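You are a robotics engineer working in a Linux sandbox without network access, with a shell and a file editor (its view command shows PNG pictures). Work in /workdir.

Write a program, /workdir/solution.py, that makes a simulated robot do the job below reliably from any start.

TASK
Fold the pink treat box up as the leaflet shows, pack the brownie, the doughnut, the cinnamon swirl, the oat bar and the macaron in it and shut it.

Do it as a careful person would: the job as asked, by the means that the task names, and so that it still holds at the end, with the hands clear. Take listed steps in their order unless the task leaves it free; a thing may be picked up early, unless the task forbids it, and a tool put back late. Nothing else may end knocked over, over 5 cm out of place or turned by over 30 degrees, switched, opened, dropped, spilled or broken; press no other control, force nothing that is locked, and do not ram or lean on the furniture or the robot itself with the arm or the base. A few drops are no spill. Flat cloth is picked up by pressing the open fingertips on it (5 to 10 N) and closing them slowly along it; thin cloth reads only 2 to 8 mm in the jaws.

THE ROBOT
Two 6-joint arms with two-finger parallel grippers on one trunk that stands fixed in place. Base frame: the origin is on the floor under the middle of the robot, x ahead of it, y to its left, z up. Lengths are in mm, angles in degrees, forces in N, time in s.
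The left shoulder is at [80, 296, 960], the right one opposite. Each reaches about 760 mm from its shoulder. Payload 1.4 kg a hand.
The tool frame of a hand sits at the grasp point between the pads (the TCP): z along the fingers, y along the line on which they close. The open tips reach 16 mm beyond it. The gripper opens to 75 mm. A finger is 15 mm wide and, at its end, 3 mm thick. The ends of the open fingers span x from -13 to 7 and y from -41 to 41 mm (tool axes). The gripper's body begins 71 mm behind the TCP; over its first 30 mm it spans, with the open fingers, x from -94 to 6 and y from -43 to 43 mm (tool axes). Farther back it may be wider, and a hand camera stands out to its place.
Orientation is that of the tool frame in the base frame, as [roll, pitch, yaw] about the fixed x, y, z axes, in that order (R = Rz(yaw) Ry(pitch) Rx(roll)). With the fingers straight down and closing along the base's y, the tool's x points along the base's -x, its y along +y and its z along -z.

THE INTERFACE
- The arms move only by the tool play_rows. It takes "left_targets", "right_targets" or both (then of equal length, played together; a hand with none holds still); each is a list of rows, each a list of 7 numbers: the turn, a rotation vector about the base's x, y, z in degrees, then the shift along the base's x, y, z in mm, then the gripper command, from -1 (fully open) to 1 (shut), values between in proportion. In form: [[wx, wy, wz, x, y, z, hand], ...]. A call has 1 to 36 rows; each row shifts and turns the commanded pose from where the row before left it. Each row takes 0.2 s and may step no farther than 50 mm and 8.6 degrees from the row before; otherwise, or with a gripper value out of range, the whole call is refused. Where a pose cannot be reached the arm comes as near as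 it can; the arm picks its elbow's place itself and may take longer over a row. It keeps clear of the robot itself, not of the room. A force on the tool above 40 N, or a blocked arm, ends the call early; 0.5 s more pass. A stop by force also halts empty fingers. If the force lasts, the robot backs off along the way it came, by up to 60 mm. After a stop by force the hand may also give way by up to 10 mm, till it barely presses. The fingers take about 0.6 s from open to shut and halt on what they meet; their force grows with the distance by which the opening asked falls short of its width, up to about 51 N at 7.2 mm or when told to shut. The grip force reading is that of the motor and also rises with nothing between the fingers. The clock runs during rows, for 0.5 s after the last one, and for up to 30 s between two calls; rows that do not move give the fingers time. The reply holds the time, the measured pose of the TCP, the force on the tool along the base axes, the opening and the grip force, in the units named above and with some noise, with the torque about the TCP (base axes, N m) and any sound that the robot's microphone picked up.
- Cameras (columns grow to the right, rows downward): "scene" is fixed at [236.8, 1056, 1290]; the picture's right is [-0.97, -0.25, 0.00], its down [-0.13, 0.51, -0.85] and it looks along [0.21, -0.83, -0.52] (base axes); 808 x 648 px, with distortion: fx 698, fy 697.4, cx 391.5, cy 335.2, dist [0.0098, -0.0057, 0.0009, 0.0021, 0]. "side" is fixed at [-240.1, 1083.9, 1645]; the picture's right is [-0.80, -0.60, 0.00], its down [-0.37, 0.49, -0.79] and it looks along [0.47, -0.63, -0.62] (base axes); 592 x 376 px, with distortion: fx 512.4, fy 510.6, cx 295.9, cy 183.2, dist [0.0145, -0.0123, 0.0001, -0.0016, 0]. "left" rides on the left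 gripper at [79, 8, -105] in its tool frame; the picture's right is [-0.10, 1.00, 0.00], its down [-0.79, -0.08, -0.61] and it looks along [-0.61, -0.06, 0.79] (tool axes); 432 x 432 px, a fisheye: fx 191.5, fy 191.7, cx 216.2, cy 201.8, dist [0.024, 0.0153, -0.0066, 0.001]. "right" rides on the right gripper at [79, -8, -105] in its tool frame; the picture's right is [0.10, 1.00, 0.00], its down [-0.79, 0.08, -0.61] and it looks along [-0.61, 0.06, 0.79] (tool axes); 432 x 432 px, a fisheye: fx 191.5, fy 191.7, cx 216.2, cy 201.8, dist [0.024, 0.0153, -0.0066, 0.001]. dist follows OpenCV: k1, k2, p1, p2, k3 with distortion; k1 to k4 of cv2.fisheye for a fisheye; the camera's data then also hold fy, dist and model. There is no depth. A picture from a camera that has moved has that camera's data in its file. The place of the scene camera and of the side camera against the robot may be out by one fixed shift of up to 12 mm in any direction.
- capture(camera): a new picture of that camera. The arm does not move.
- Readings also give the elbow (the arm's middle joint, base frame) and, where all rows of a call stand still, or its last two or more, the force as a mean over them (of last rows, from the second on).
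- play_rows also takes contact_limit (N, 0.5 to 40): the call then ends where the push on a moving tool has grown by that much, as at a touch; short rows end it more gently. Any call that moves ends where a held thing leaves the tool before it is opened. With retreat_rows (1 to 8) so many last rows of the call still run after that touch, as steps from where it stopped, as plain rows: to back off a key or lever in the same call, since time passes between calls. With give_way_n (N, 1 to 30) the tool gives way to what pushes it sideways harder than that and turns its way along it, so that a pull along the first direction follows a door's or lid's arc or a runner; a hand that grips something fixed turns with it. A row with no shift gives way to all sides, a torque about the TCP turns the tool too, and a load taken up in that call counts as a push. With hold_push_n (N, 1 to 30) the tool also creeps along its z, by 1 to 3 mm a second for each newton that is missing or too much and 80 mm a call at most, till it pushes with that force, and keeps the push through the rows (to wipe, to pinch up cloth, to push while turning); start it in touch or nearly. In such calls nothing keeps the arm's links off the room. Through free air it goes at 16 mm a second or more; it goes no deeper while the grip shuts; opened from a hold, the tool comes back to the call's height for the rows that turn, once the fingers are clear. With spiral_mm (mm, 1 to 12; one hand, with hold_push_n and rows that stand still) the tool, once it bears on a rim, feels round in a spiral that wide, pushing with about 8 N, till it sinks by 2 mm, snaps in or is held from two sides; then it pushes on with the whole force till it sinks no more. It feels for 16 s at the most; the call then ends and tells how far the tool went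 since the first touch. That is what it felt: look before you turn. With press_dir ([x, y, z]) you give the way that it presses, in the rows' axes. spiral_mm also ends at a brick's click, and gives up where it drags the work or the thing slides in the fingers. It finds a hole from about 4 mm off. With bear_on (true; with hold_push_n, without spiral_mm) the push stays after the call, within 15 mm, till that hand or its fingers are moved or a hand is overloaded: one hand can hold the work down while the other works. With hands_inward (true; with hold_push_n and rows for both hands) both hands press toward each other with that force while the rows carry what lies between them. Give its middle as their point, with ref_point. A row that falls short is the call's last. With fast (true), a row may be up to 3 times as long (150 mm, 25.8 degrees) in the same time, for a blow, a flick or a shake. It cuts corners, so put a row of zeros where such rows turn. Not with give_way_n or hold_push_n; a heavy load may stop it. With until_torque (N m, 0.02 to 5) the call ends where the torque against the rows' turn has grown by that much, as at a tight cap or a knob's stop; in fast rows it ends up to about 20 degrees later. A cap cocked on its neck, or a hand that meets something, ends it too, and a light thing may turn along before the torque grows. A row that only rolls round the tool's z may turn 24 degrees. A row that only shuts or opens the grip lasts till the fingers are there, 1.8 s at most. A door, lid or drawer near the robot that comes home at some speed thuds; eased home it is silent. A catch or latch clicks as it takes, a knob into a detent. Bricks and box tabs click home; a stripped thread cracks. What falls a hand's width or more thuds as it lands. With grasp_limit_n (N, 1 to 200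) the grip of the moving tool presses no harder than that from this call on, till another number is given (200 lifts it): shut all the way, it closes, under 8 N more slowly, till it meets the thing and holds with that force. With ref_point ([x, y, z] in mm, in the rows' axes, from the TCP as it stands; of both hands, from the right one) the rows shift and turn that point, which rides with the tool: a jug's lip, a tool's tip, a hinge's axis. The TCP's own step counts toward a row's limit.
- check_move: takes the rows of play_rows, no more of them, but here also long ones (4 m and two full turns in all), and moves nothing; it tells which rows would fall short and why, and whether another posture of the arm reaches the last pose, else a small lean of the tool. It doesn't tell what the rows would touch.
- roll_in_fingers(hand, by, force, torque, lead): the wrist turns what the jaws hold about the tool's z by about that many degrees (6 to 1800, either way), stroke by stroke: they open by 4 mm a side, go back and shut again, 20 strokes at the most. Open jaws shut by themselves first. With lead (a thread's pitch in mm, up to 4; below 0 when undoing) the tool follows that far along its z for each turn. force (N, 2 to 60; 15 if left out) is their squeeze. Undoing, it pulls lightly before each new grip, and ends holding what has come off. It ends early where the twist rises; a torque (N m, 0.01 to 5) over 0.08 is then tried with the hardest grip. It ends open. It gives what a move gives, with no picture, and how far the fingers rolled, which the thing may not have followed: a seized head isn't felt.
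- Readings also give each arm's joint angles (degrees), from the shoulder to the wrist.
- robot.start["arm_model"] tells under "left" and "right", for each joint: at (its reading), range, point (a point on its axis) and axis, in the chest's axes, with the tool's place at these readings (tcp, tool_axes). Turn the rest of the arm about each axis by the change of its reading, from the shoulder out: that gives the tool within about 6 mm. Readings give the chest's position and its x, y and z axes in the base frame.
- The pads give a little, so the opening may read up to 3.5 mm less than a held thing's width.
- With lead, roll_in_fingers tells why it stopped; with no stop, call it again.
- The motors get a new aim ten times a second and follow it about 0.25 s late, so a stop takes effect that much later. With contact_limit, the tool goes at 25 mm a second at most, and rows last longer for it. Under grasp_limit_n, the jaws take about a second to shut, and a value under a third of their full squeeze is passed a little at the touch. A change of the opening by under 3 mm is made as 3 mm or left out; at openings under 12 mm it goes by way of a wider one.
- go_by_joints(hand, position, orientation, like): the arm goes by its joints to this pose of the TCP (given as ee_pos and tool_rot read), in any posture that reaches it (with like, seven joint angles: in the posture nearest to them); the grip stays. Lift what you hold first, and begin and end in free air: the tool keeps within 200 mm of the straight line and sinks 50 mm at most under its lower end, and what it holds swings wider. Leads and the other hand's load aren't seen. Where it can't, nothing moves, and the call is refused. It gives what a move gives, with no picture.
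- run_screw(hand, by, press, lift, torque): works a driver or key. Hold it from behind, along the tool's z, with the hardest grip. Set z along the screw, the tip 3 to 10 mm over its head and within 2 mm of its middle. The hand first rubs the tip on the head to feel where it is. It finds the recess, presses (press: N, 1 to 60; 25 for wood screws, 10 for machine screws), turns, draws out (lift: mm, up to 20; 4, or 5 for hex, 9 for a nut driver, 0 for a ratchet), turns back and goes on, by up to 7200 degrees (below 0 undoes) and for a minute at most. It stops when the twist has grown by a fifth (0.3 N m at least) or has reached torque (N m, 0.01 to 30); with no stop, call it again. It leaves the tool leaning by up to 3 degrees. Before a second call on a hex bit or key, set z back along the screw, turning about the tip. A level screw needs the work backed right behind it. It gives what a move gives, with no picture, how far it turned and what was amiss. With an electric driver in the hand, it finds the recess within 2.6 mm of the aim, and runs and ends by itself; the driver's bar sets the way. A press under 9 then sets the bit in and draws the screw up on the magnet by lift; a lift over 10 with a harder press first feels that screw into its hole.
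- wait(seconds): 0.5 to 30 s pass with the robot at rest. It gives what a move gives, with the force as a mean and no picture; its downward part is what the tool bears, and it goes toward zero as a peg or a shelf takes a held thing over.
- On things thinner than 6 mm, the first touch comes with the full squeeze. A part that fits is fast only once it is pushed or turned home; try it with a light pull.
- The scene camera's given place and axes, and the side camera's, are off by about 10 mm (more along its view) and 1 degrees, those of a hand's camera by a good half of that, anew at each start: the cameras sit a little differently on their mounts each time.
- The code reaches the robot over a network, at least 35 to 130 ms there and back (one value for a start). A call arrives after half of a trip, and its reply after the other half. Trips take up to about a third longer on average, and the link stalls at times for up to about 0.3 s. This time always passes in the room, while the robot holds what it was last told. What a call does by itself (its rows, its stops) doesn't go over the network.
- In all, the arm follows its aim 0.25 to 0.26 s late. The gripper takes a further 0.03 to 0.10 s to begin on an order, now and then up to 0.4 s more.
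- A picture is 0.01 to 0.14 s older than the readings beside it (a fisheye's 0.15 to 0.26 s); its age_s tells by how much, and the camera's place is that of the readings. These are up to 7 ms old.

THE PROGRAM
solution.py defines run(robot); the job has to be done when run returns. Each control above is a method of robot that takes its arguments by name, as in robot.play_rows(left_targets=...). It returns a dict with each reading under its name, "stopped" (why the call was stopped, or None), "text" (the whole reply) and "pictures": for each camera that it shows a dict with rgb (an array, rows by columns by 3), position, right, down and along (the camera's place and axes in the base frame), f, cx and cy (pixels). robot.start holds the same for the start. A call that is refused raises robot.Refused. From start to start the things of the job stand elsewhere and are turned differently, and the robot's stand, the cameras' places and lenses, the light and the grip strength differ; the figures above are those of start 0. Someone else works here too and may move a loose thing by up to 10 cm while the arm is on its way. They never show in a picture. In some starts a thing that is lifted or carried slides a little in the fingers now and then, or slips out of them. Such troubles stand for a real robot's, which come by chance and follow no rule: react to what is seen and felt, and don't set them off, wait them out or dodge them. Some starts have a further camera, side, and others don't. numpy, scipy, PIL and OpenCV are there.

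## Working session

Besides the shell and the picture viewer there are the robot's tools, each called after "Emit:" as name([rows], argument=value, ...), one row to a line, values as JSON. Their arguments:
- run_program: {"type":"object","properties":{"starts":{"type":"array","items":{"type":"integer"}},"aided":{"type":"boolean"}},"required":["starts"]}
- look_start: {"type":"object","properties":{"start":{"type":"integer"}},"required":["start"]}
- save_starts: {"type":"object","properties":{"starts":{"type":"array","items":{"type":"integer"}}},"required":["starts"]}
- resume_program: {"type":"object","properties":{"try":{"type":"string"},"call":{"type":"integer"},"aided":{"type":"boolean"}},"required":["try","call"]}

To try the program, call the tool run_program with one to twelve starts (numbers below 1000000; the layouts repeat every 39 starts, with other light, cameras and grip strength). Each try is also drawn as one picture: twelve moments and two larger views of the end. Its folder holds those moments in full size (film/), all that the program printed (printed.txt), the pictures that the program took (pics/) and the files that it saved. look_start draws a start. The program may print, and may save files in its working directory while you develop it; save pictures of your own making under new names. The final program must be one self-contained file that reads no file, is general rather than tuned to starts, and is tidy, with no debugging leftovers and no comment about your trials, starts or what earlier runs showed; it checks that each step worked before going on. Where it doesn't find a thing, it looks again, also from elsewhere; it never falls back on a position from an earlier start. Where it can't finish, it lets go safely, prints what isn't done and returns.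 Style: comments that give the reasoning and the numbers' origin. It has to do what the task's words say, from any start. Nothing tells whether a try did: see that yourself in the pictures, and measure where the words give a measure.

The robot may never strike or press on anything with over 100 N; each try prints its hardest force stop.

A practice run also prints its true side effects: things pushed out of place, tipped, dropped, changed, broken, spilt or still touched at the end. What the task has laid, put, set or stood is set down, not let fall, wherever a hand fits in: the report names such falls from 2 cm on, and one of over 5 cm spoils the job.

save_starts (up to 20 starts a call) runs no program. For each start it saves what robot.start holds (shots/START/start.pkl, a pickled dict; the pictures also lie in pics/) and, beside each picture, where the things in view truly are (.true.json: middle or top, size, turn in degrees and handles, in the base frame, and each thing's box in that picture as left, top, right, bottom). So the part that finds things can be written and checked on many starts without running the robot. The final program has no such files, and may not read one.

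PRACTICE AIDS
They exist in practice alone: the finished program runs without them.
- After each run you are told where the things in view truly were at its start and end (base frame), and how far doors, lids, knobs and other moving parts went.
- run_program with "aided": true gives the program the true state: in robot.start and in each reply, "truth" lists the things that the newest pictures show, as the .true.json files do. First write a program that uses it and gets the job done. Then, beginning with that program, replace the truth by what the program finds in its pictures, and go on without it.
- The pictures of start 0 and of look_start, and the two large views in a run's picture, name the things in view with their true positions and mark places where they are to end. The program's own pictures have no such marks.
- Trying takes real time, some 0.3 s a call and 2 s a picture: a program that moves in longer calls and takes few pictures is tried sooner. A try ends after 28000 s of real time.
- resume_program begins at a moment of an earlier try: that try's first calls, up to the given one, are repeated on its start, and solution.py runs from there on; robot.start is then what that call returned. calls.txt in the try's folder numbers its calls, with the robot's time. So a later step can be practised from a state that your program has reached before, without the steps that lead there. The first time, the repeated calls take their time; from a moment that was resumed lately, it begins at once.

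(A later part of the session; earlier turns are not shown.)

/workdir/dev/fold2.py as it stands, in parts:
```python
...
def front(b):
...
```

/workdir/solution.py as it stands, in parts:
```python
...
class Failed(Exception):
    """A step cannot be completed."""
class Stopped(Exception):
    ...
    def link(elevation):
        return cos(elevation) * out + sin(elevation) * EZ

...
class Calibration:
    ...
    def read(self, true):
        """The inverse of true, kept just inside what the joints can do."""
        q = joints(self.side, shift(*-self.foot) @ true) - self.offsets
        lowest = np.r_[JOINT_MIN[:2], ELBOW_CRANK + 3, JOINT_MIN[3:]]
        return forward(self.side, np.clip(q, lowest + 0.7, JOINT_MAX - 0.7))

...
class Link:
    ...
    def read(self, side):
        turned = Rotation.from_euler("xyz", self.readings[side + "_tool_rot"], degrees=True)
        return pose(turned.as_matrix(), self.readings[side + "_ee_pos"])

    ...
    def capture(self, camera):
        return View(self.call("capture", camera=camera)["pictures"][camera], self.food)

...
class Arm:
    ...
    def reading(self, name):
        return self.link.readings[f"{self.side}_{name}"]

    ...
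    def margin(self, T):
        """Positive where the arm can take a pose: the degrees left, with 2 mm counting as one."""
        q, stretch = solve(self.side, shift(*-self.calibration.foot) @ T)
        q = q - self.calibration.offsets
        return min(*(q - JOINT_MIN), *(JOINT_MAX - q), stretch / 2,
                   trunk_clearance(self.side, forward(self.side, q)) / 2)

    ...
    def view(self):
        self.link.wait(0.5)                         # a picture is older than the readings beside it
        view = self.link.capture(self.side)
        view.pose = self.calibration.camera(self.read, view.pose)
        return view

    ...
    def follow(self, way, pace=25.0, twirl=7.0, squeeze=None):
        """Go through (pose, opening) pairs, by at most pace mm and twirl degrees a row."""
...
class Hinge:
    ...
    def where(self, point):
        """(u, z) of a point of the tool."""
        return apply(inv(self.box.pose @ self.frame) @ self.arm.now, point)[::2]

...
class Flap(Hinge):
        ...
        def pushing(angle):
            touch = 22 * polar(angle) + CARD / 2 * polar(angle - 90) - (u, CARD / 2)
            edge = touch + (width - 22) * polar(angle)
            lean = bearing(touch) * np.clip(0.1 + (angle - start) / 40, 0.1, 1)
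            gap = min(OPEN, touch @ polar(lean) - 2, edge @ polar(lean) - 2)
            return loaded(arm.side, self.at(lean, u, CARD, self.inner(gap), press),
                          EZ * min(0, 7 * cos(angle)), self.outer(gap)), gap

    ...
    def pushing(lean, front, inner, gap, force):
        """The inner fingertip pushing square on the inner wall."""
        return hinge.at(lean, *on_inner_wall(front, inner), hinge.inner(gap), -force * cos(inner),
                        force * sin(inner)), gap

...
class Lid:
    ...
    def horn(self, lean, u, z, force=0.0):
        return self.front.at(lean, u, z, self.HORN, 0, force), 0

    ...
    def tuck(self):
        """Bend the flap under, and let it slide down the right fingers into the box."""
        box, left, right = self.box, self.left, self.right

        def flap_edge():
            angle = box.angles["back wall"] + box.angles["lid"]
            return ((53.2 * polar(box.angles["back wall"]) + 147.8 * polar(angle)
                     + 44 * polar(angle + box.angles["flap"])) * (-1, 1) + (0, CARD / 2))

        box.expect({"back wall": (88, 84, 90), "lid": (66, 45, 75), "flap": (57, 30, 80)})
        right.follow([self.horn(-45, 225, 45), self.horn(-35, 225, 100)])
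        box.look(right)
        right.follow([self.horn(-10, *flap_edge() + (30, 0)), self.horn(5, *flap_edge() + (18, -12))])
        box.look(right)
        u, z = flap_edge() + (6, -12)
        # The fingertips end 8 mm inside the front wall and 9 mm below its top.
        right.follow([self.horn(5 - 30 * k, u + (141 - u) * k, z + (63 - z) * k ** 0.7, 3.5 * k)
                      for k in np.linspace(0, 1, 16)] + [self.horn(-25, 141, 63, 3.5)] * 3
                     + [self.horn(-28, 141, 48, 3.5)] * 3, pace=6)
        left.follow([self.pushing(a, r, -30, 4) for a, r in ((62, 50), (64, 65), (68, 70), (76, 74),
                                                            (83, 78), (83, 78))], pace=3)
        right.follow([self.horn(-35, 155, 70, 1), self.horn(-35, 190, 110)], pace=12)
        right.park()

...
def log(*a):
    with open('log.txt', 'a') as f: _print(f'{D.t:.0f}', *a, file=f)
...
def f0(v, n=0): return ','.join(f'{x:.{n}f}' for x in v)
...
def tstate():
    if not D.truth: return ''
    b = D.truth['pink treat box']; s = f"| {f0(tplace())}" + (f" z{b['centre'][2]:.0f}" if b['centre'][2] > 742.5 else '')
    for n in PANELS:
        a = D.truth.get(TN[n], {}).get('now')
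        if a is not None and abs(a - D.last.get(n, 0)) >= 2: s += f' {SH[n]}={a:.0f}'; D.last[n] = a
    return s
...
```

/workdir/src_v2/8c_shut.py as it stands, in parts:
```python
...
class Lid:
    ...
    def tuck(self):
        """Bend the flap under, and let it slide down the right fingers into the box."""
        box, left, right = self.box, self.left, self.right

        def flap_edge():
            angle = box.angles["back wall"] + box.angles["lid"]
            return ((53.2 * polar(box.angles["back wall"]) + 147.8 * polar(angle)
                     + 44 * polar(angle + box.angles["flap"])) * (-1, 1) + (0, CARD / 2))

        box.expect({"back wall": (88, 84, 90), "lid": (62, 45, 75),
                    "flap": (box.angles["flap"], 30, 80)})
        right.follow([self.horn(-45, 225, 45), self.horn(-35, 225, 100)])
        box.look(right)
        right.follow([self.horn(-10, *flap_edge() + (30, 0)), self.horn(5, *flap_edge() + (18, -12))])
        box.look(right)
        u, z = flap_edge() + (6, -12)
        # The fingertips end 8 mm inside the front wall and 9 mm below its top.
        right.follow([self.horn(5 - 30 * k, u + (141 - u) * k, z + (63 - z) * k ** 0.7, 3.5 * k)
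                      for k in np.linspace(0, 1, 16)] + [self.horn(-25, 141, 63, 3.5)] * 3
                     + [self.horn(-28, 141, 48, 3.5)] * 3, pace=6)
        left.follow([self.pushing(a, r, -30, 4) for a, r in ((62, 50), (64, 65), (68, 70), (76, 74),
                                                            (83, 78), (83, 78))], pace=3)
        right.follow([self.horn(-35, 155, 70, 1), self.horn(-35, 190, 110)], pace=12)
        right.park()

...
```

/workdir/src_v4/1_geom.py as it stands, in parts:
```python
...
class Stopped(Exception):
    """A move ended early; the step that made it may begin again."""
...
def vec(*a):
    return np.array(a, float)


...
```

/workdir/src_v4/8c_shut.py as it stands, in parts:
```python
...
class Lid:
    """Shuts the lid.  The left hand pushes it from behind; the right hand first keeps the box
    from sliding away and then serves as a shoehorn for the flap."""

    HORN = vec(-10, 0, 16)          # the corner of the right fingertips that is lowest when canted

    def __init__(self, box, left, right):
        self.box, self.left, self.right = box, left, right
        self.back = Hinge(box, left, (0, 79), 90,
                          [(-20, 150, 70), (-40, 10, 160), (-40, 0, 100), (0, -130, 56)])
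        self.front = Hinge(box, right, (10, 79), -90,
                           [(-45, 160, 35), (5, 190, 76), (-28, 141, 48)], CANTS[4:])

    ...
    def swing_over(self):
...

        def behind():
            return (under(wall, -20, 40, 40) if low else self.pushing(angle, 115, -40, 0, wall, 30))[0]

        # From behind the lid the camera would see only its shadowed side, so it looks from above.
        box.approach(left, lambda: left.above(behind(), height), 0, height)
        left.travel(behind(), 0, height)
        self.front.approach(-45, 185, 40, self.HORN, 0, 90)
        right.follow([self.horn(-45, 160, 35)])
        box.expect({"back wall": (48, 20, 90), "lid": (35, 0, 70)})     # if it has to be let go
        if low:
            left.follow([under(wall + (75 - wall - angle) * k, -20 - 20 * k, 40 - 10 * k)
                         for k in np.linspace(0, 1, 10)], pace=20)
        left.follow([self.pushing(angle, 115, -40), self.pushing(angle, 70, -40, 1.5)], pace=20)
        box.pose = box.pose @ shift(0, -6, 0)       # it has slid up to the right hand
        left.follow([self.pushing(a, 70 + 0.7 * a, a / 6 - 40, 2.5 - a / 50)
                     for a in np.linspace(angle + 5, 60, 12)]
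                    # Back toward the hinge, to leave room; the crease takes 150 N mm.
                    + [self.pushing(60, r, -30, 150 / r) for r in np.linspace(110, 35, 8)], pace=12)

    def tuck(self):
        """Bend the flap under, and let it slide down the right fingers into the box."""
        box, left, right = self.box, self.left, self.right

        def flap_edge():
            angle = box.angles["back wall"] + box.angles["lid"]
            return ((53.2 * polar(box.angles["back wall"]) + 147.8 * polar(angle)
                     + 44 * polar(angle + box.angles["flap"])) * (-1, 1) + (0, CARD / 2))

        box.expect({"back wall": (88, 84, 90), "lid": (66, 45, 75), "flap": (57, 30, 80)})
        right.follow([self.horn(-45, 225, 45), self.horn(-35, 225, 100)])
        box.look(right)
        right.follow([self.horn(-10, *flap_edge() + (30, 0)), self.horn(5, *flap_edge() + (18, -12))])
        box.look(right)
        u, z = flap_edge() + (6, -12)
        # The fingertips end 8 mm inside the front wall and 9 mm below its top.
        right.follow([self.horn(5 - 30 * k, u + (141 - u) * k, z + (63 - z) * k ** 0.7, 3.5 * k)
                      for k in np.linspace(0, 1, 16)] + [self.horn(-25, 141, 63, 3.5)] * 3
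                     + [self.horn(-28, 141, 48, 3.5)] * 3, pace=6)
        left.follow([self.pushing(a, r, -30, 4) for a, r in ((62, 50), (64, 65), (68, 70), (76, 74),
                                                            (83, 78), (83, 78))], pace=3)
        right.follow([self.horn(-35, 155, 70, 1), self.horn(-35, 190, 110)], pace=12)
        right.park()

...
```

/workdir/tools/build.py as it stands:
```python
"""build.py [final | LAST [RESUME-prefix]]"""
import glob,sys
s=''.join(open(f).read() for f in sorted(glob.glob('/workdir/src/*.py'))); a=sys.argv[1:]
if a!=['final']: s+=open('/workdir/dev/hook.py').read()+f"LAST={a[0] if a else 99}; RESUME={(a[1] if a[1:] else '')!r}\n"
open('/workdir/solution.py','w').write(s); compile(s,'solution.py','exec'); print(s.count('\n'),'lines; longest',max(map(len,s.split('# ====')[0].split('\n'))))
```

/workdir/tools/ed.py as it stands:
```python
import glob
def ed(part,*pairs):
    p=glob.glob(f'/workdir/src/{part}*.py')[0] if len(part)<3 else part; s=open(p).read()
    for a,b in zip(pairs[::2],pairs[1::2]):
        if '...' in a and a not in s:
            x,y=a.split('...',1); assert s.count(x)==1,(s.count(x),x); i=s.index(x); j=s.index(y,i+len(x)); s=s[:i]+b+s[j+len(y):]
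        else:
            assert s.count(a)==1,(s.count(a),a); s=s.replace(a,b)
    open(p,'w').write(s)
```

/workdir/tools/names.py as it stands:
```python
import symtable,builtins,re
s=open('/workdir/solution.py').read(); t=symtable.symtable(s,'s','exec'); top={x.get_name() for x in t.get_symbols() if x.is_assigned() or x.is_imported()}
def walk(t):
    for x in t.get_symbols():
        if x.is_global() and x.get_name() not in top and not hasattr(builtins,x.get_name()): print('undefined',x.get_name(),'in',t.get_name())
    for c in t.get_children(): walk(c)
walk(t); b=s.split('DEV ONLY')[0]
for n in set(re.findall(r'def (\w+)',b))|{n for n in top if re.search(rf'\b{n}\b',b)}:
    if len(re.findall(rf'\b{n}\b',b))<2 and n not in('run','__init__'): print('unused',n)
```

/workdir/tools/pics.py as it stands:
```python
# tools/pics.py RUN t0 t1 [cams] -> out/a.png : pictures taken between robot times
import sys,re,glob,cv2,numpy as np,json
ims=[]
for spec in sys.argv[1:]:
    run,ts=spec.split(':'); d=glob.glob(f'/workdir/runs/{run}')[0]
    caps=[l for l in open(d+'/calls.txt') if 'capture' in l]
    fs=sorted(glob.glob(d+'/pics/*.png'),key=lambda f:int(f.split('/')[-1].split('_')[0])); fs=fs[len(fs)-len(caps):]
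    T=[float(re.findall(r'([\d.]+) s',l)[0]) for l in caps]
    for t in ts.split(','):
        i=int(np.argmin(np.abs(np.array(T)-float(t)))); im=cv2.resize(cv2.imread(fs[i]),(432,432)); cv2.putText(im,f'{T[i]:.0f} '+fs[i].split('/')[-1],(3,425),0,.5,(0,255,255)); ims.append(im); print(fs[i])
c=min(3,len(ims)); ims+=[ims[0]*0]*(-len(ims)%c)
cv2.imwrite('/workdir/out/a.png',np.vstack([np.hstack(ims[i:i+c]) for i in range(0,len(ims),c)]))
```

```bash
cd /workdir && for r in runs/09[5-9]* runs/10*; do [ -f $r/log.txt ] && grep -A2 "look r tuck+13" $r/log.txt | grep -v "^--" | sed 's/^[0-9]* *//; s/look r tuck+13 #[0-9]* //; s/m [rl] tuck+1[69]//; s/g0.0\/[0-9]* //' | paste - - - | sed "s|^|${r:5} |" | cut -c1-230; done; python3 tools/pics.py 106_start46:1302 106_start45:1228 >/dev/null; sed -n 1,62p src/6_fold.py
```

```text
095_start18 d9 n50 a0.96 z0.4 err 1.9,-0.6,-1.6 BW=90(90) LID=60(62) FL=59(57)	 p0,-54,50 e-2,-5,-2 F-0,-2,1 | 396,165,0 BW=85 LID=70 FL=100	 p-1,7,70 e-2,2,7 F3,9,18 | 396,154,-1 BW=90 LID=75 FL=114
095_start28 d3 n47 a0.97 z-0.9 err 1.4,0.1,-0.0 BW=88(90) LID=65(62) FL=59(56)	 p0,-55,49 e-2,-5,-2 F-0,-1,2 | 385,105,-1 BW=85 LID=70 FL=99	 p-2,7,71 e-2,1,8 F1,9,16 | 384,93,-2 BW=90 LID=74 FL=113
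096_start14 d2 n39 a0.95 z0.5 err 3.9,-1.7,-0.6 BW=88(87) LID=61(68) FL=57(57)	 p1,-55,51 e-1,-5,-1 F-0,-1,2 | 384,128,-1 LID=75 FL=97	 p-1,10,66 e-2,5,4 F-1,6,9 | 383,117,-1 BW=90 LID=81 FL=114
096_start35 d1 n70 a0.96 z0.0 err 8.1,6.0,0.8 BW=90(90) LID=66(65) FL=59(57)	 p0,-55,50 e-2,-6,-2 F1,-2,2 | 385,180,-1 BW=85 LID=71 FL=102	 p-2,7,71 e-3,2,9 F3,12,22 | 383,168,-2 BW=90 LID=75 FL=113
096_start4 d2 n67 a0.96 z-0.4 err 7.7,0.8,-0.3 BW=89(90) LID=64(63) FL=60(56)	 p-1,-56,49 e-2,-6,-3 F-0,-1,2 | 387,180,0 BW=85 LID=71 FL=101	 p-1,8,70 e-3,2,8 F1,8,15 | 387,171,-1 BW=90 LID=76 FL=114
096_start4 d1 n74 a0.96 z-0.2 err 8.1,1.6,0.4 BW=88(88) LID=68(94) FL=57(85)	 p2,-50,53 e-0,-1,1 F-1,-1,1 | 387,168,-2	 p1,5,64 e-0,-0,1 F-0,0,-0 | 387,168,-2
096_start4 d1 n69 a0.96 z-0.8 err 8.6,1.1,0.1 BW=86(88) LID=68(94) FL=57(86)	 p3,-50,53 e1,-1,1 F0,0,1 | 384,167,-1	 p1,5,64 e-1,-1,1 F1,0,1 | 384,167,-1
096_start4 d1 n77 a0.96 z-0.4 err 8.3,0.7,0.3 BW=88(88) LID=70(94) FL=57(85)	 p3,-50,54 e1,-1,1 F0,0,0 | 384,167,-2	 p1,4,64 e-0,-1,1 F-1,0,0 | 384,167,-2
098_start15 d2 n47 a0.97 z-0.3 err 4.9,-3.1,-0.9 BW=87(86) LID=69(70) FL=59(56)	 p-0,-55,49 e-2,-6,-3 F-1,-2,1 | 386,209,-2 FL=99	 p-1,7,71 e-3,2,8 F3,10,20 | 385,198,-3 BW=90 LID=76 FL=113
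099_start17 d1 n78 a0.98 z-0.5 err 16.9,-5.3,-0.4 BW=86(88) LID=68(66) FL=58(56)	 p0,-54,51 e-2,-5,-1 F-1,-2,2 | 363,167,-1 BW=85 LID=71 FL=101	 p-2,9,71 e-4,4,8 F2,11,18 | 361,152,-1 BW=90 LID=74 FL=112
100_start66 d2 n43 a0.94 z-0.9 err -10.3,-1.9,0.2 BW=90(90) LID=66(62) FL=58(57)	 p-1,-56,49 e-3,-6,-2 F-1,-2,0 | 397,105,-1 BW=85 LID=69 FL=99	 p-1,8,70 e-2,3,7 F3,9,15 | 397,95,-1 BW=90 LID=74 FL=113
101_start44 d3 n114 a0.96 z-0.1 err 11.1,-2.3,0.4 BW=91(88) LID=65(66) FL=59(56)	 p-1,-55,49 e-3,-5,-2 F-1,-1,1 | 377,106,-1 LID=70 FL=98	 p-3,9,72 e-4,3,9 F3,13,23 | 377,92,-2 BW=90 LID=73 FL=113
101_start47 d3 n68 a0.97 z-0.2 err 3.6,-0.8,-1.1 BW=90(90) LID=67(66) FL=60(56)	 p-1,-56,48 e-3,-6,-4 F-1,-1,1 | 416,136,-1 BW=85 LID=72 FL=100	 p-2,8,72 e-3,3,10 F2,10,17 | 415,125,-2 BW=90 LID=74 FL=113
101_start51 d3 n69 a0.94 z0.1 err 12.9,-6.3,-1.0 BW=90(90) LID=65(62) FL=59(56)	 p1,-55,49 e-1,-5,-3 F-1,-2,3 | 374,111,0 BW=85 LID=70 FL=101	 p-1,9,72 e-2,3,9 F-0,10,19 | 373,99,-1 BW=90 LID=73 FL=113
101_start64 d4 n33 a0.97 z0.3 err -13.5,0.6,-0.1 BW=89(88) LID=64(65) FL=56(57)	 p1,-55,50 e-1,-5,-2 F-0,-1,1 | 403,108,-1 BW=85 LID=71 FL=99	 p-1,7,69 e-2,2,7 F0,7,11 | 403,96,-2 BW=90 LID=75 FL=114
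101_start76 d1 n72 a0.97 z0.3 err 12.5,-7.4,-1.5 BW=88(87) LID=68(69) FL=58(56)	 p-0,-55,50 e-2,-6,-2 F0,-1,2 | 382,175,0 BW=85 LID=71 FL=100	 p-2,9,71 e-4,3,8 F3,11,19 | 381,163,-1 BW=90 LID=75 FL=113
102_start41 d2 n74 a0.97 z0.2 err -6.1,-5.6,-0.6 BW=89(90) LID=66(65) FL=60(56)	 p-0,-55,49 e-2,-5,-2 F-0,-1,1 | 420,112,-1 BW=85 LID=71 FL=100	 p-2,9,72 e-3,3,9 F1,7,14 | 419,96,-2 BW=90 FL=113
106_start42 d3 n47 a0.96 z-0.1 err 6.8,-0.4,-1.1 BW=88(86) LID=66(67) FL=58(56)	 p0,-55,48 e-2,-5,-3 F-1,-2,1 | 381,103,-1 LID=69 FL=97	 p-2,8,72 e-2,2,9 F1,7,15 | 381,89,-2 BW=90 LID=73 FL=113
106_start45 d1 n64 a0.98 z0.9 err -5.0,0.8,-0.1 BW=91(89) LID=65(66) FL=56(56)	 p-0,-56,49 e-2,-6,-3 F-0,-0,0 | 397,140,0 BW=85 LID=71 FL=98	 p-1,8,71 e-2,2,8 F1,8,15 | 396,128,-1 BW=90 LID=74 FL=113
106_start46 d3 n77 a0.96 z0.1 err -2.6,-3.5,0.2 BW=89(88) LID=67(67) FL=59(56)	 p0,-62,55 e-2,-12,3 F-4,-15,23 | 396,149,2 BW=90 LID=65 FL=89	 p-1,42,76 e-2,36,13 F3,6,16 g0.1/1 | 396,150,2 RBE=95 WT=91 IW=89
106_start46 d5 n54 a0.97 z0.4 err -2.6,-3.9,0.7 BW=88(85) LID=69(72) FL=61(56)	 p1,-63,54 e-1,-13,3 F-5,-16,23 | 398,161,3 BW=90 LID=65 FL=84	 p-1,44,76 e-2,38,13 F1,5,13 | 399,163,4 LBE=92 BW=88 LID=68 FL=79
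106_start46 d3 n57 a0.96 z0.2 err -2.0,-3.3,-0.9 BW=85(86) LID=76(73) FL=61(56)	 p-0,-62,46 e-2,-12,-6 F0,-3,2 | 399,183,4 BW=90 FL=80	 p-3,15,69 e-4,9,6 F1,11,18 | 398,173,3 LID=78 FL=72
106_start49 d2 n60 a0.97 z-0.1 err -4.1,2.8,-0.2 BW=91(90) LID=64(64) FL=58(56)	 p-0,-56,49 e-2,-6,-2 F-0,-2,1 | 405,101,-2 BW=85 LID=71 FL=99	 p-1,8,71 e-2,2,9 F1,6,12 | 404,88,-3 BW=90 LID=74 FL=114
106_start50 d2 n84 a0.96 z-1.3 err 4.8,-0.8,0.2 BW=89(89) LID=61(64) FL=59(56)	 p0,-55,50 e-2,-5,-2 F0,-1,1 | 383,115,-1 BW=86 LID=73 FL=99	 p-2,8,69 e-3,2,7 F2,7,14 | 381,104,-1 BW=90 LID=78 FL=114
106_start61 d4 n74 a0.95 z-0.9 err 0.7,-6.5,-0.3 BW=89(90) LID=65(63) FL=57(56)	 p0,-55,49 e-2,-5,-2 F0,-2,2 | 412,107,-1 BW=85 LID=70 FL=96	 p-2,10,70 e-3,5,8 F-2,10,16 | 411,92,-2 BW=90 LID=73 FL=113
106_start72 d2 n123 a0.99 z-2.9 err -4.1,-0.9,-0.7 BW=93(90) LID=64(66) FL=57(57)	 p-1,-56,48 e-3,-7,-4 F-0,-2,2 | 392,118,-1 BW=85 LID=72 FL=103	 p-2,8,72 e-3,2,9 F-1,10,18 | 391,108,-2 BW=90 LID=75 FL=113
106_start87 d2 n82 a0.95 z-0.2 err 9.5,-4.7,-0.8 BW=90(90) LID=66(66) FL=58(56)	 p-0,-57,49 e-2,-6,-3 F-1,-2,2 | 407,107,-1 BW=85 LID=72 FL=100	 p-1,8,72 e-2,3,9 F-1,10,16 | 406,97,-2 BW=90 LID=75 FL=114

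# ------------------------------------------------------------------------- folding a flap

PAD = vec(-3, 0, 16)                # the middle of the fingers' ends, which span x = -13 to 7
ONE_LAYER = (1.2, 5)                # bounds of the opening with card in the jaws; it reads 2.4


class Hinge:
    """Poses for one arm in the upright plane across a hinge of the box.

    u runs outward from the hinge and z up from the table.  The jaws close along u.  lean swings
    the fingers outward in that plane; cant swings them sideways, which only serves the reach.
    The hand's way round and its cant are chosen so that the given (lean, u, z) are in reach."""

    def __init__(self, box, arm, point, leaves, needed, cants=(0,)):
        self.box, self.arm, self.frame = box, arm, planar(*point, leaves)

        def ease(choice):
            self.way_round, self.cant = choice
            return min(8, *(arm.margin(self.at(*n)) for n in needed)) - abs(self.cant) / 10

        self.ease = ease(max(itertools.product((1, -1), cants), key=ease))

    def inner(self, gap):
        """The tip of the finger on the box's side, in the tool frame."""
        return TIP + EY * self.way_round * (gap / 2 + 1)

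    def outer(self, gap):
        return TIP - EY * self.way_round * gap / 2

    def at(self, lean, u, z, point=TIP, press=0.0, pull=0.0):
        """The pose with that point of the tool at (u, z), pressing down and pulling inward."""
        R = turn(EY, -lean) @ turn(EX, self.cant) @ hanging(90 * self.way_round)
        frame = self.box.pose @ self.frame
        # The links bend by 0.2 mm per newton, which the joints do not show.
        T = frame @ tool_at(R, (u, 0, z - 0.2 * press), point)
        force = frame[:3, :3] @ (-pull, 0, -press)
        return loaded(self.arm.side, T, force, point) if press or pull else T

    def where(self, point):
        """(u, z) of a point of the tool."""
        return apply(inv(self.box.pose @ self.frame) @ self.arm.now, point)[::2]

    def approach(self, lean, u, z, point, opening, height=80):
        self.box.approach(self.arm, lambda: self.at(lean, u, z, point), opening, height)


class Flap(Hinge):
    """A panel that lies on the table, and the hand that folds it up."""

    # Where on its hinge each flap is worked, and how wide it is there.
    SPOTS = {"right side": (96.5, 0, 53.5), "left side": (-96.5, 0, 53.5),
             "inner wall": (-20, -139, 51.5), "flap": (0, 280, 44),
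             "right wing": (92, 215, 45), "left wing": (-92, 215, 45)}

    def __init__(self, box, arm, name):
        self.name, (*point, self.width) = name, self.SPOTS[name]
        super().__init__(box, arm, point, PANELS[name][2],
                         [(-6, 25, 25), (46, 15, 22), (47, -25, 25), (0, 0, 45)])

    @property
    def angle(self):
```

```bash
cd /workdir && grep -n "CANTS =" src/*; python3 tools/build.py 99 106; python3 - <<'E'
s=open('/workdir/solution.py').read()
i=s.index('        right.follow([self.horn(5 - 30 * k, u + (141'); j=s.index('        left.follow([self.pushing(a, r, -30, 4)')
s=s[:i]+'''        log('cant', self.front.cant, self.front.way_round, u, z, right.calibration.offsets.round(1).tolist(), right.calibration.foot)
        for k in np.linspace(0, 1, 9):
            right.follow([self.horn(5 - 30 * k, u + (141 - u) * k, z + (63 - z) * k ** 0.7, 3.5 * k)], pace=3)
            right.view(); right.link.capture('scene'); log(k, self.front.where(self.HORN), f0(left.reading('ft_force')), tstate(), 'm%.0f' % right.margin(right.target))
        raise Failed('x')
'''+s[j:]
open('/workdir/solution.py','w').write(s)
E
```

```text
src/7_walls.py:4:CANTS = (0, 5, 10, 15, 20, 25, 30, 35)
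2132 lines; longest 104
```

Emit:
resume_program(try="106_start46", call=773, aided=true)

```text
start 46: the program ran to its end; ended at 1328 s after 61 calls; force stops 0; side effects: treat box lid is still touched; treat box flap is still touched; picture: runs/107_start46/film.png
truly, at the start (base frame, mm): pink treat box middle [416.0, 268.0, 741.0], turned 38.0 degrees; brownie middle [547.0, -131.0, 766.0], turned 101.0 degrees; pink treat box inside top [415.0, 269.0, 743.0], turned 38.0 degrees; doughnut middle [463.0, -143.0, 763.0], turned 98.0 degrees; cinnamon swirl middle [378.0, -154.0, 763.0], turned 137.0 degrees; oat bar middle [510.0, -32.0, 763.0], turned -176.0 degrees; macaron middle [391.0, -48.0, 764.0], turned 97.0 degrees; pink treat box left side middle [318.0, 193.0, 741.0], turned to 0.0 degrees (shut 90.0, open 0.0); pink treat box left front ear middle [382.0, 109.0, 741.0], turned to -0.0 degrees (shut 90.0, open 0.0); pink treat box left back ear middle [254.0, 276.0, 741.0], turned to 0.0 degrees (shut 90.0, open 0.0); pink treat box front wall middle [480.0, 184.0, 741.0], turned to -0.0 degrees (shut 90.0, open 0.0); pink treat box back wall middle [351.0, 351.0, 741.0], turned to -0.0 degrees (shut 90.0, open 0.0); pink treat box wall top middle [499.0, 160.0, 741.0], turned to -0.0 degrees (shut 90.0, open 0.0); pink treat box left lid wing middle [199.0, 365.0, 741.0], turned to 0.0 degrees (shut 90.0, open 0.0); pink treat box inner wall middle [516.0, 137.0, 741.0], turned to -0.0 degrees (shut 90.0, open 0.0); pink treat box lid middle [290.0, 431.0, 741.0], turned to -0.0 degrees (shut 90.0, open 0.0)
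truly, at the end (base frame, mm): pink treat box middle [393.0, 143.0, 741.0], turned 1.0 degrees; brownie middle [349.0, 121.0, 757.0], turned -180.0 degrees; pink treat box inside top [393.0, 144.0, 743.0], turned 1.0 degrees; doughnut middle [340.0, 182.0, 754.0], turned 99.0 degrees; cinnamon swirl middle [442.0, 182.0, 754.0], turned 34.0 degrees; oat bar middle [430.0, 122.0, 754.0], turned -179.0 degrees; macaron middle [392.0, 191.0, 755.0], turned 10.0 degrees; pink treat box wall top middle [394.0, 68.0, 795.0], turned to 88.4 degrees (shut 90.0, open 0.0); pink treat box lid flap middle [394.0, 81.0, 838.0], turned to 85.6 degrees (shut 90.0, open 0.0); pink treat box lid middle [393.0, 158.0, 826.0], turned to 68.5 degrees (shut 90.0, open 0.0); pink treat box front wall middle [394.0, 64.0, 768.0], turned to 90.5 degrees (shut 90.0, open 0.0); pink treat box inner wall middle [394.0, 71.0, 768.0], turned to 90.8 degrees (shut 90.0, open 0.0); pink treat box back wall middle [392.0, 224.0, 768.0], turned to 86.2 degrees (shut 90.0, open 0.0); pink treat box left front ear middle [327.0, 66.0, 768.0], turned to 90.1 degrees (shut 90.0, open 0.0); pink treat box right front ear middle [462.0, 68.0, 768.0], turned to 90.1 degrees (shut 90.0, open 0.0); pink treat box right back ear middle [460.0, 220.0, 768.0], turned to 89.3 degrees (shut 90.0, open 0.0)
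truly, parts that move: pink treat box left side turns from 90 (shut) to 0 (open) degrees: 0 at the start, 0 to 134.6 on the way, 89.6 at the end; pink treat box left front ear turns from 90 (shut) to 0 (open) degrees: -0 at the start, -0.6 to 152 on the way, 90.1 at the end; pink treat box left back ear turns from 90 (shut) to 0 (open) degrees: 0 at the start, -0.6 to 153.1 on the way, 89.6 at the end; pink treat box front wall turns from 90 (shut) to 0 (open) degrees: -0 at the start, -0.1 to 90.9 on the way, 90.5 at the end; pink treat box back wall turns from 90 (shut) to 0 (open) degrees: -0 at the start, -0.8 to 89.1 on the way, 86.2 at the end; pink treat box wall top turns from 90 (shut) to 0 (open) degrees: -0 at the start, -0.1 to 93.8 on the way, 88.4 at the end; pink treat box left lid wing turns from 90 (shut) to 0 (open) degrees: 0 at the start, 0 to 160.3 on the way, 94.7 at the end; pink treat box inner wall turns from 90 (shut) to 0 (open) degrees: -0 at the start, -0 to 124.4 on the way, 90.8 at the end
FAIL x
```

```bash
cd /workdir; grep -A22 cant runs/107_start46/log.txt | cut -c1-150; python3 - <<'E'
import glob,cv2,numpy as np
R=sorted(glob.glob('/workdir/runs/107_start46/pics/*right.png'))[-9:]; S=sorted(glob.glob('/workdir/runs/107_start46/pics/*scene.png'))[-9:]
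cv2.imwrite('/workdir/out/a.png',np.vstack([np.hstack([cv2.imread(R[i]) for i in r]) for r in ((0,2,3),(4,6,8))]))
E
```

```text
1303 cant 20 1 178.66746619252262 78.62472762351189 [1.3, 0.1, 0.4, -1.7, -3.3, -1.2] [-7.  2.  4.]
1305   m r tuck+18 p1,-99,77 e-0,1,1 F-2,-3,1 g0.0/40 | 393,143,1
1306 0.0 [178.  80.] 0,-1,4 | 393,143,1 m30
1308   m r tuck+18 p1,-97,71 e-0,-4,-1 F2,2,0 g0.0/39 | 393,143,1 FL=62
1309 0.125 [176.  74.] 0,-1,3 | 393,143,1 m35
1311   m r tuck+18 p-0,-93,67 e-2,-6,-3 F1,1,-0 g0.0/38 | 393,143,1 FL=65
1312 0.25 [172.  71.] 0,-0,4 | 393,143,1 m40
1313   m r tuck+18 p-1,-89,65 e-3,-9,-4 F-0,-1,-0 g0.0/39 | 393,143,1 FL=69
1314 0.375 [168.  68.] -0,0,4 | 393,143,1 m44
1316   m r tuck+18 p-1,-83,63 e-3,-10,-5 F3,1,-1 g0.0/39 | 393,143,1 LID=68 FL=74
1317 0.5 [163.  66.] 0,1,4 | 393,143,1 m49
1319   m r tuck+18 p-2,-79,61 e-4,-12,-6 F3,0,-0 g0.0/39 | 393,143,1 BW=87 FL=78
1320 0.625 [159.  64.] -1,1,4 | 393,143,1 m53
1322   m r tuck+18 p-2,-74,59 e-4,-13,-8 F1,-1,-2 g0.0/40 | 393,143,1 FL=82
1323 0.75 [154.  62.] -0,2,6 | 393,143,1 m53
1324   m r tuck+18 p-2,-71,59 e-4,-16,-8 F1,-3,2 g0.0/39 | 393,143,1
1325 0.875 [152.  62.] -0,2,6 | 393,143,1 m52
1326   m r tuck+18 p-2,-69,58 e-5,-19,-9 F-0,-6,5 g0.0/39 | 393,143,1 FL=85
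1328 1.0 [149.  61.] 0,2,8 | 393,143,1 m52
1328 PRINT FAIL x
```

View /workdir/out/a.png

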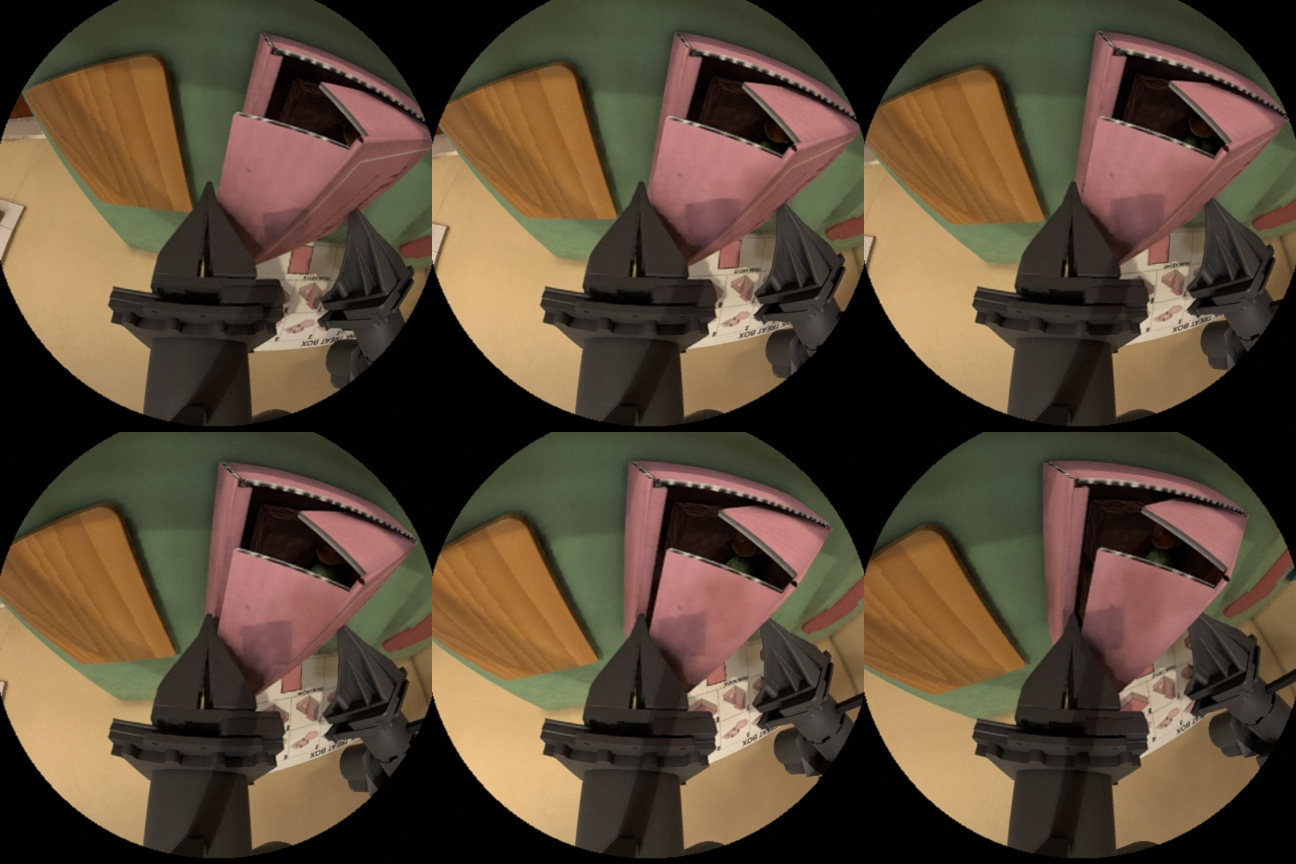

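```bash
cd /workdir && cat > /tmp/e.py <<'E'
exec(open('/workdir/tools/ed.py').read())
ed('8c','''        u, z = flap_edge() + (6, -12)...* 3, pace=6)
''','''        # The fingertips pass 11 mm over the front wall, for their height may be out by 5.  They
        # end 9 mm inside it and as far below its top.
        u, z = np.maximum(flap_edge() + (6, -12), 68)
        right.follow([self.horn(5 - 30 * k, u + (141 - u) * k, z + (68 - z) * k ** 0.7, 3.5 * k)
                      for k in np.linspace(0, 1, 16)], pace=6)
        for z, force in ((68, 3.5), (71, 4.5), (74, 5.5)):
            right.follow([self.horn(-25, 141, z, force)] * 3, pace=6)
            if self.front.where(self.HORN)[0] < 140:
                break
        else:
            raise Stopped("the flap does not bend under")
        right.follow([self.horn(-28, 141, 48, force)] * 3, pace=6)
''','np.linspace(angle + 5, 60, 12)','np.linspace(angle + 5, 58, 12)','self.pushing(60, r, -30, 150 / r)','self.pushing(58, r, -30, 150 / r)','"lid": (66, 45, 75)','"lid": (64, 45, 75)')
E
python3 /tmp/e.py; python3 tools/build.py 99 106; python3 tools/names.py
```

```text
2139 lines; longest 104
```

Emit:
resume_program(try="106_start46", call=773, aided=true)

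```text
start 46: the program ran to its end; ended at 1514 s after 155 calls; force stops 0; side effects: none; picture: runs/108_start46/film.png
truly, at the start (base frame, mm): pink treat box middle [416.0, 268.0, 741.0], turned 38.0 degrees; brownie middle [547.0, -131.0, 766.0], turned 101.0 degrees; pink treat box inside top [415.0, 269.0, 743.0], turned 38.0 degrees; doughnut middle [463.0, -143.0, 763.0], turned 98.0 degrees; cinnamon swirl middle [378.0, -154.0, 763.0], turned 137.0 degrees; oat bar middle [510.0, -32.0, 763.0], turned -176.0 degrees; macaron middle [391.0, -48.0, 764.0], turned 97.0 degrees; pink treat box left side middle [318.0, 193.0, 741.0], turned to 0.0 degrees (shut 90.0, open 0.0); pink treat box left front ear middle [382.0, 109.0, 741.0], turned to -0.0 degrees (shut 90.0, open 0.0); pink treat box left back ear middle [254.0, 276.0, 741.0], turned to 0.0 degrees (shut 90.0, open 0.0); pink treat box front wall middle [480.0, 184.0, 741.0], turned to -0.0 degrees (shut 90.0, open 0.0); pink treat box back wall middle [351.0, 351.0, 741.0], turned to -0.0 degrees (shut 90.0, open 0.0); pink treat box wall top middle [499.0, 160.0, 741.0], turned to -0.0 degrees (shut 90.0, open 0.0); pink treat box left lid wing middle [199.0, 365.0, 741.0], turned to 0.0 degrees (shut 90.0, open 0.0); pink treat box inner wall middle [516.0, 137.0, 741.0], turned to -0.0 degrees (shut 90.0, open 0.0); pink treat box lid middle [290.0, 431.0, 741.0], turned to -0.0 degrees (shut 90.0, open 0.0)
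truly, at the end (base frame, mm): pink treat box middle [395.0, 157.0, 741.0], turned 0.0 degrees; brownie middle [351.0, 135.0, 757.0], turned -180.0 degrees; pink treat box inside top [395.0, 159.0, 743.0], turned 0.0 degrees; doughnut middle [341.0, 196.0, 754.0], turned 99.0 degrees; cinnamon swirl middle [444.0, 194.0, 754.0], turned 33.0 degrees; oat bar middle [432.0, 135.0, 754.0], turned -180.0 degrees; macaron middle [394.0, 204.0, 755.0], turned 9.0 degrees; pink treat box lid flap middle [395.0, 249.0, 942.0], turned to 57.0 degrees (shut 90.0, open 0.0); pink treat box lid middle [395.0, 269.0, 856.0], turned to 41.4 degrees (shut 90.0, open 0.0); pink treat box left lid wing middle [304.0, 248.0, 859.0], turned to 94.0 degrees (shut 90.0, open 0.0); pink treat box right lid wing middle [484.0, 249.0, 859.0], turned to 96.7 degrees (shut 90.0, open 0.0); pink treat box back wall middle [395.0, 253.0, 762.0], turned to 49.6 degrees (shut 90.0, open 0.0); pink treat box left back ear middle [327.0, 233.0, 768.0], turned to 88.6 degrees (shut 90.0, open 0.0); pink treat box right back ear middle [462.0, 233.0, 768.0], turned to 89.0 degrees (shut 90.0, open 0.0); pink treat box left side middle [298.0, 156.0, 768.0], turned to 89.5 degrees (shut 90.0, open 0.0); pink treat box right side middle [492.0, 157.0, 768.0], turned to 89.2 degrees (shut 90.0, open 0.0)
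truly, parts that move: pink treat box left side turns from 90 (shut) to 0 (open) degrees: 0 at the start, 0 to 89.6 on the way, 89.5 at the end; pink treat box left front ear turns from 90 (shut) to 0 (open) degrees: -0 at the start, -0 to 89.9 on the way, 89.6 at the end; pink treat box left back ear turns from 90 (shut) to 0 (open) degrees: 0 at the start, 0 to 89.8 on the way, 88.6 at the end; pink treat box front wall turns from 90 (shut) to 0 (open) degrees: -0 at the start, -0 to 90.3 on the way, 89.5 at the end; pink treat box back wall turns from 90 (shut) to 0 (open) degrees: -0 at the start, -0 to 90.2 on the way, 49.6 at the end; pink treat box wall top turns from 90 (shut) to 0 (open) degrees: -0 at the start, -0 to 88.5 on the way, 88.3 at the end; pink treat box left lid wing turns from 90 (shut) to 0 (open) degrees: 0 at the start, 0 to 94.8 on the way, 94 at the end; pink treat box inner wall turns from 90 (shut) to 0 (open) degrees: -0 at the start, -0 to 90.9 on the way, 90.9 at the end
shut the lid: the flap does not bend under
shut the lid: the flap does not bend under
shut the lid: the flap does not bend under
shut the lid: the flap does not bend under
FAIL shut the lid
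```

```bash
cd /workdir; tools/lg 108_start46 20 | cut -c1-150 | tail -16; grep -B7 -A4 "out of reach" runs/106_start49/log.txt | cut -c1-130;  grep -B6 "PRINT pack" runs/106_start4[69]/log.txt | cut -c26-140
```

```text
1459 look l swing_over+18 #19 d1 n303 a0.97 z0.7 err -3.8,-1.4,0.5 BW=49(50) LID=43(41) FL=57(57)
1467 look r swing_over+20 #20 d2 n109 a0.98 z0.0 err -4.5,-3.5,0.3 BW=48(50) LID=45(41) FL=57(57)
1472 look r swing_over+20 #21 d1 n100 a0.97 z-0.9 err -3.9,-2.4,0.4 BW=49(50) LID=45(41) FL=57(57)
1473 m r swing_over+21 p0,-79,34 e-0,-0,1 F-2,-2,0 g0.0/35 | 395,156,0
1476 m l swing_over+26 p-1,29,114 e-1,-4,6 F-2,0,3 g0.0/34 | 395,156,0 BW=80 LID=58
1481 m l swing_over+28 p0,45,78 e-1,-5,4 F-1,-1,2 g0.0/34 | 395,156,0 BW=85 LID=71
1483 m r tuck+10 p-0,-144,96 e-1,0,-1 F0,-0,-2 g0.0/35 | 395,156,0
1484 look r tuck+11 #22 d11 n144 a0.97 z-0.0 err -6.1,-1.6,0.4 BW=89(85) LID=67(71) FL=59(56)
1486 m r tuck+12 p0,-109,75 e-0,1,1 F-3,-3,0 g0.0/34 | 395,156,0
1488 look r tuck+13 #23 d4 n63 a0.96 z0.9 err -3.1,-3.1,0.6 BW=89(85) LID=69(71) FL=58(56)
1493 m r tuck+17 p-2,-69,59 e-4,-20,-12 F2,-3,-1 g0.0/34 | 395,156,0 FL=82
1494 m r tuck+20 p-2,-69,59 e-4,-20,-12 F3,-3,-1 g0.0/34 | 395,156,0
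1496 m r tuck+20 p-2,-66,62 e-4,-20,-15 F3,-2,-3 g0.0/35 | 395,156,0 LID=68 FL=85
1497 m r tuck+20 p-2,-65,65 e-4,-22,-17 F0,-5,-5 g0.0/34 | 395,156,0
1497 PRINT shut the lid: the flap does not bend under
1514 PRINT FAIL shut the lid
69   m l stroke+26 p106,3,3 e82,-30,48 F6,-1,22 g37.5/0 | 450,108,3
72   m l stroke+31 p111,1,31 e2,1,-0 F2,-1,-1 g57.7/0 | 444,108,3
73   look l lift+14 #2 d3 n153 a0.99 z-0.2 err -3.6,4.5,0.5 RS=3(0)
76   t l stroke+7 p122,1,27 e-1,1,-3 F3,-2,-1 g63.9/0 | 444,108,3
78   look l stroke+7 #3 d2 n156 a0.99 z-0.6 err -2.3,6.2,0.6 RS=4(0)
80   t l stroke+7 p125,-4,22 e2,-4,-7 F-7,4,17 g63.2/0 m-6 | 450,107,2
82   look l stroke+7 #4 d18 n139 a0.99 z1.9 err 2.6,2.5,0.7 RS=2(-0)
82 PRINT fold the right side: the box is out of reach
83   m r withdraw+9 p-136,-369,195 e-1,0,-1 F-0,1,0 g75.0/0 | 455,105,2
85   m l withdraw+7 p101,9,6 e-5,1,-9 F-5,2,10 g74.4/0 m-0 | 455,105,2
86   m l withdraw+8 p122,5,53 e17,-5,-22 F0,0,-1 g74.7/0 m-7 | 457,104,2
88   m l withdraw+9 p126,75,130 e1,0,0 F5,-1,0 g74.7/0 | 457,104,2
1085   m l put_back+6 p-1,-304,32 e0,-0,0 F-0,-0,0 g0.0/34 | 393,140,0
1086   m l put_back+7 p-1,-304,32 e0,0,0 F0,0,0 g0.0/33 | 393,140,0
1087   m l put_back+6 p-1,-304,32 e0,0,0 F-0,0,0 g0.0/33 | 393,140,0
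1087   m l put_back+7 p-1,-304,32 e0,0,0 F-0,0,1 g0.0/34 | 393,140,0
1088   m l put_back+6 p-1,-304,32 e0,0,0 F-0,-0,0 g0.0/34 | 393,140,0
1089   m l put_back+7 p-1,-304,32 e0,0,0 F-0,1,-1 g0.0/34 | 393,140,0
1089 PRINT pack treat 2 of 5: left arm: stopped in row 1 (left hand): the held thing left the tool; the commanded p

1100   m r put+13 p52,35,100 e0,0,2 F-2,-3,-0 g51.1/3 | 403,98,-1
1103   m r put+15 p55,39,15 e1,1,3 F0,-0,1 g47.4/4 | 403,98,-1
1105   m r put_back+6 p55,39,15 e0,0,0 F0,0,0 g47.4/5 | 403,98,-1
1106   m r put_back+7 p55,39,15 e0,0,0 F1,-0,0 g47.4/4 | 403,98,-1
1112   t r put_back+8 p179,-286,27 e-1,1,-1 F3,1,0 g47.4/5 | 403,98,-1
1114   m r put_back+9 p180,-288,19 e-0,0,1 F-1,1,0 g75.0/0 | 403,98,-1
1114 PRINT pack treat 2 of 5: right arm: stopped in row 9 (right hand): the held thing left the tool; the commanded

1156   m r put_back+6 p152,-141,97 e0,-0,0 F-3,-1,-2 g0.0/11 | 403,98,-1
1156   m r put_back+7 p152,-141,98 e0,0,0 F-2,-0,-1 g0.0/11 | 403,98,-1
1157   m r put_back+6 p152,-141,98 e0,0,0 F-2,0,-1 g0.0/11 | 403,98,-1
1158   m r put_back+7 p152,-141,98 e0,0,-0 F-2,-1,-0 g0.0/11 | 403,98,-1
1158   m r put_back+6 p152,-141,98 e0,0,0 F-1,-1,-1 g0.0/11 | 403,98,-1
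1159   m r put_back+7 p152,-141,98 e0,0,0 F-1,-2,0 g0.0/12 | 403,98,-1
1159 PRINT pack treat 2 of 5: right arm: stopped in row 16 (right hand): the held thing left the tool; the commande
```

```bash
cd /workdir && cat > /tmp/e.py <<'E'
exec(open('/workdir/tools/ed.py').read())
ed('8c','''        # The fingertips pass 11 mm...force)] * 3, pace=6)
            if''','''        # The fingers sink as the flap's edge does, or it would jam against them like a pawl.  They
        # pass 7 mm over the front wall, and end 9 mm inside it and 12 mm below its top.
        u, z = np.maximum(flap_edge() + (6, -12), 70)
        right.follow([self.horn(5 - 30 * k, u + (141 - u) * k, z + (64 - z) * k ** 0.8, 3.5 * k)
                      for k in np.linspace(0, 1, 16)], pace=6)
        for force in (3.5, 5, 6.5):
            right.follow([self.horn(-25, 141, 64, force)] * 3, pace=6)
            if''','np.linspace(angle + 5, 58, 12)','np.linspace(angle + 5, 56, 12)','self.pushing(58, r,','self.pushing(56, r,','"lid": (64, 45, 75)','"lid": (62, 45, 75)',
'self.horn(-28, 141, 48, force)','self.horn(-28, 139, 44, force)','HORN = vec(-10, 0, 16) ','HORN = vec(7, 0, 16)   ','self.horn(-45, 160, 35)','self.horn(-45, 157, 31)')
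E
python3 /tmp/e.py; python3 tools/build.py 99 106; python3 tools/names.py; sed -n 62,150p src/6_fold.py
```

```text
2139 lines; longest 104
    def angle(self):
        return self.box.angles[self.name]

    @property
    def edge(self):
        return apply(self.frame, (self.width, 0, 0))

    def expect(self, angle, low, high):
        self.box.expect({self.name: (angle, low, high)})

    def stroke(self, top, squeeze, height):
        """Bend the flap up by about top degrees; tells whether its edge was held to the end.

        One fingertip pins the card just inside the hinge, the other pad bites on the flap's cut
        edge, and the hand rolls over the pinning tip."""
        arm, width, gap = self.arm, self.width, self.width + 10
        outer = self.outer(gap)
        self.approach(-6, width + 5, 25, outer, gap, height)
        while top > 32 and arm.margin(self.at(top, -15, CARD, self.inner(width))) < 3:
            top -= 1
        arm.follow([(self.at(-6, width + u, z, outer), gap)
                    for u, z in ((5, 4), (5, -0.7), (-6, -0.7))], pace=6)
        # That has nudged the blank along, so its edge is now known to lie at the fingertip.
        nudged = shift(min(0, self.where(outer)[0] - width + 0.5), 0, 0)
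        self.box.pose = self.box.pose @ self.frame @ nudged @ inv(self.frame)
        press = 3
        for pull in (2, 5, 6):
            press = arm.trim(press, 27)
            arm.move(self.at(-3.5, width - 1, 0, outer, press, pull), pace=6)
        u = self.where(self.inner(gap))[0]
        arm.move(self.at(-2.5, u + 3, CARD, self.inner(gap - 3), press, 6), gap - 25, rows=3,
                 twirl=2, squeeze=squeeze)
        pin = self.inner(arm.gap)
        u = self.where(pin)[0]
        for leans in np.array_split(np.arange(0, top + 1, 2.3), top // 15):
            press = arm.trim(press, 26 if leans[0] < 30 else 19)
            arm.follow([(self.at(lean, u, CARD, pin, press, 6), gap - 25) for lean in leans],
                       twirl=5)
        held, gap = arm.reading("gripper_force") > 6, arm.gap
        u, z = self.where(self.inner(gap))
        z = max(CARD, z)
        arm.follow([(self.at(top, u, z, self.inner(gap), 4), gap + 3)]
                   + [(self.at(top, u - back, z + up, self.inner(gap + wider), press), gap + wider)
                      for wider, back, up, press in ((8, 0, 0, 2), (14, 0, 1, 0), (20, 3, 5, 0),
                                                     (20, 5, 12, 0))], pace=12)
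        return held

    def lift(self):
        """Raise the flap's edge far enough for a finger to get behind it."""
        height = 80
        for _ in range(6):
            fresh = self.angle < 5          # an unbroken crease lets the edge slip early anyway
            try:
                held = self.stroke(*((32, 15) if fresh else (46, 20)), height) and not fresh
                height = 30
            except Stopped as why:
                if "force" not in str(why):
                    raise
                self.arm.withdraw()
                held, height = False, 80
            self.expect(28 if held else 14, 5, 40)
            self.box.look(self.arm)
            if not fresh and self.angle > (16 if held else 22):
                return
        raise Stopped(f"the {self.name} does not come up")

    def pinch(self):
        """Shut the jaws on the raised flap while rising, which levers it upright."""
        arm, width, angle = self.arm, self.width, self.angle
        edge_u, edge_z = width * polar(angle) + (0, CARD / 2)
        depth = min(24, edge_z - 5)                 # how far up the outer pad the edge lies
        gap, z = max(30, edge_u + 14), edge_z - depth
        self.approach(0, edge_u + 7, edge_z + 2 if angle < 40 else width + 12, self.outer(gap), gap,
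                      25 if angle < 40 else 80)
        self.expect(max(angle, 45), 0, 95)
        arm.move(self.at(0, edge_u + 7, z, self.outer(gap)))
        angles = np.arange(angle, 91)
        spans = (depth * cos(angles) + CARD) / sin(angles)  # the jaws' opening at each angle
        way = []
        for span in np.r_[np.arange(spans[0], 6, -4), CARD]:
            a = np.interp(-span, -spans, angles)
            # At first the hinge is pressed on the table, whose friction helps the edge to bite.
            u, z = width * polar(a) + (CARD / 2, np.interp(a, (35, 65), (-1.5, 2.5)) - depth)
            way += [(self.at(0, u, z, self.outer(span)), span - 4 if span > 15 else 0)] * 2
        arm.follow(way[:1] * 2, pace=4, squeeze=25)
        arm.follow(way, pace=8)
        arm.check_grip(self.name, *ONE_LAYER)

    def overfold(self, top, seconds):
```

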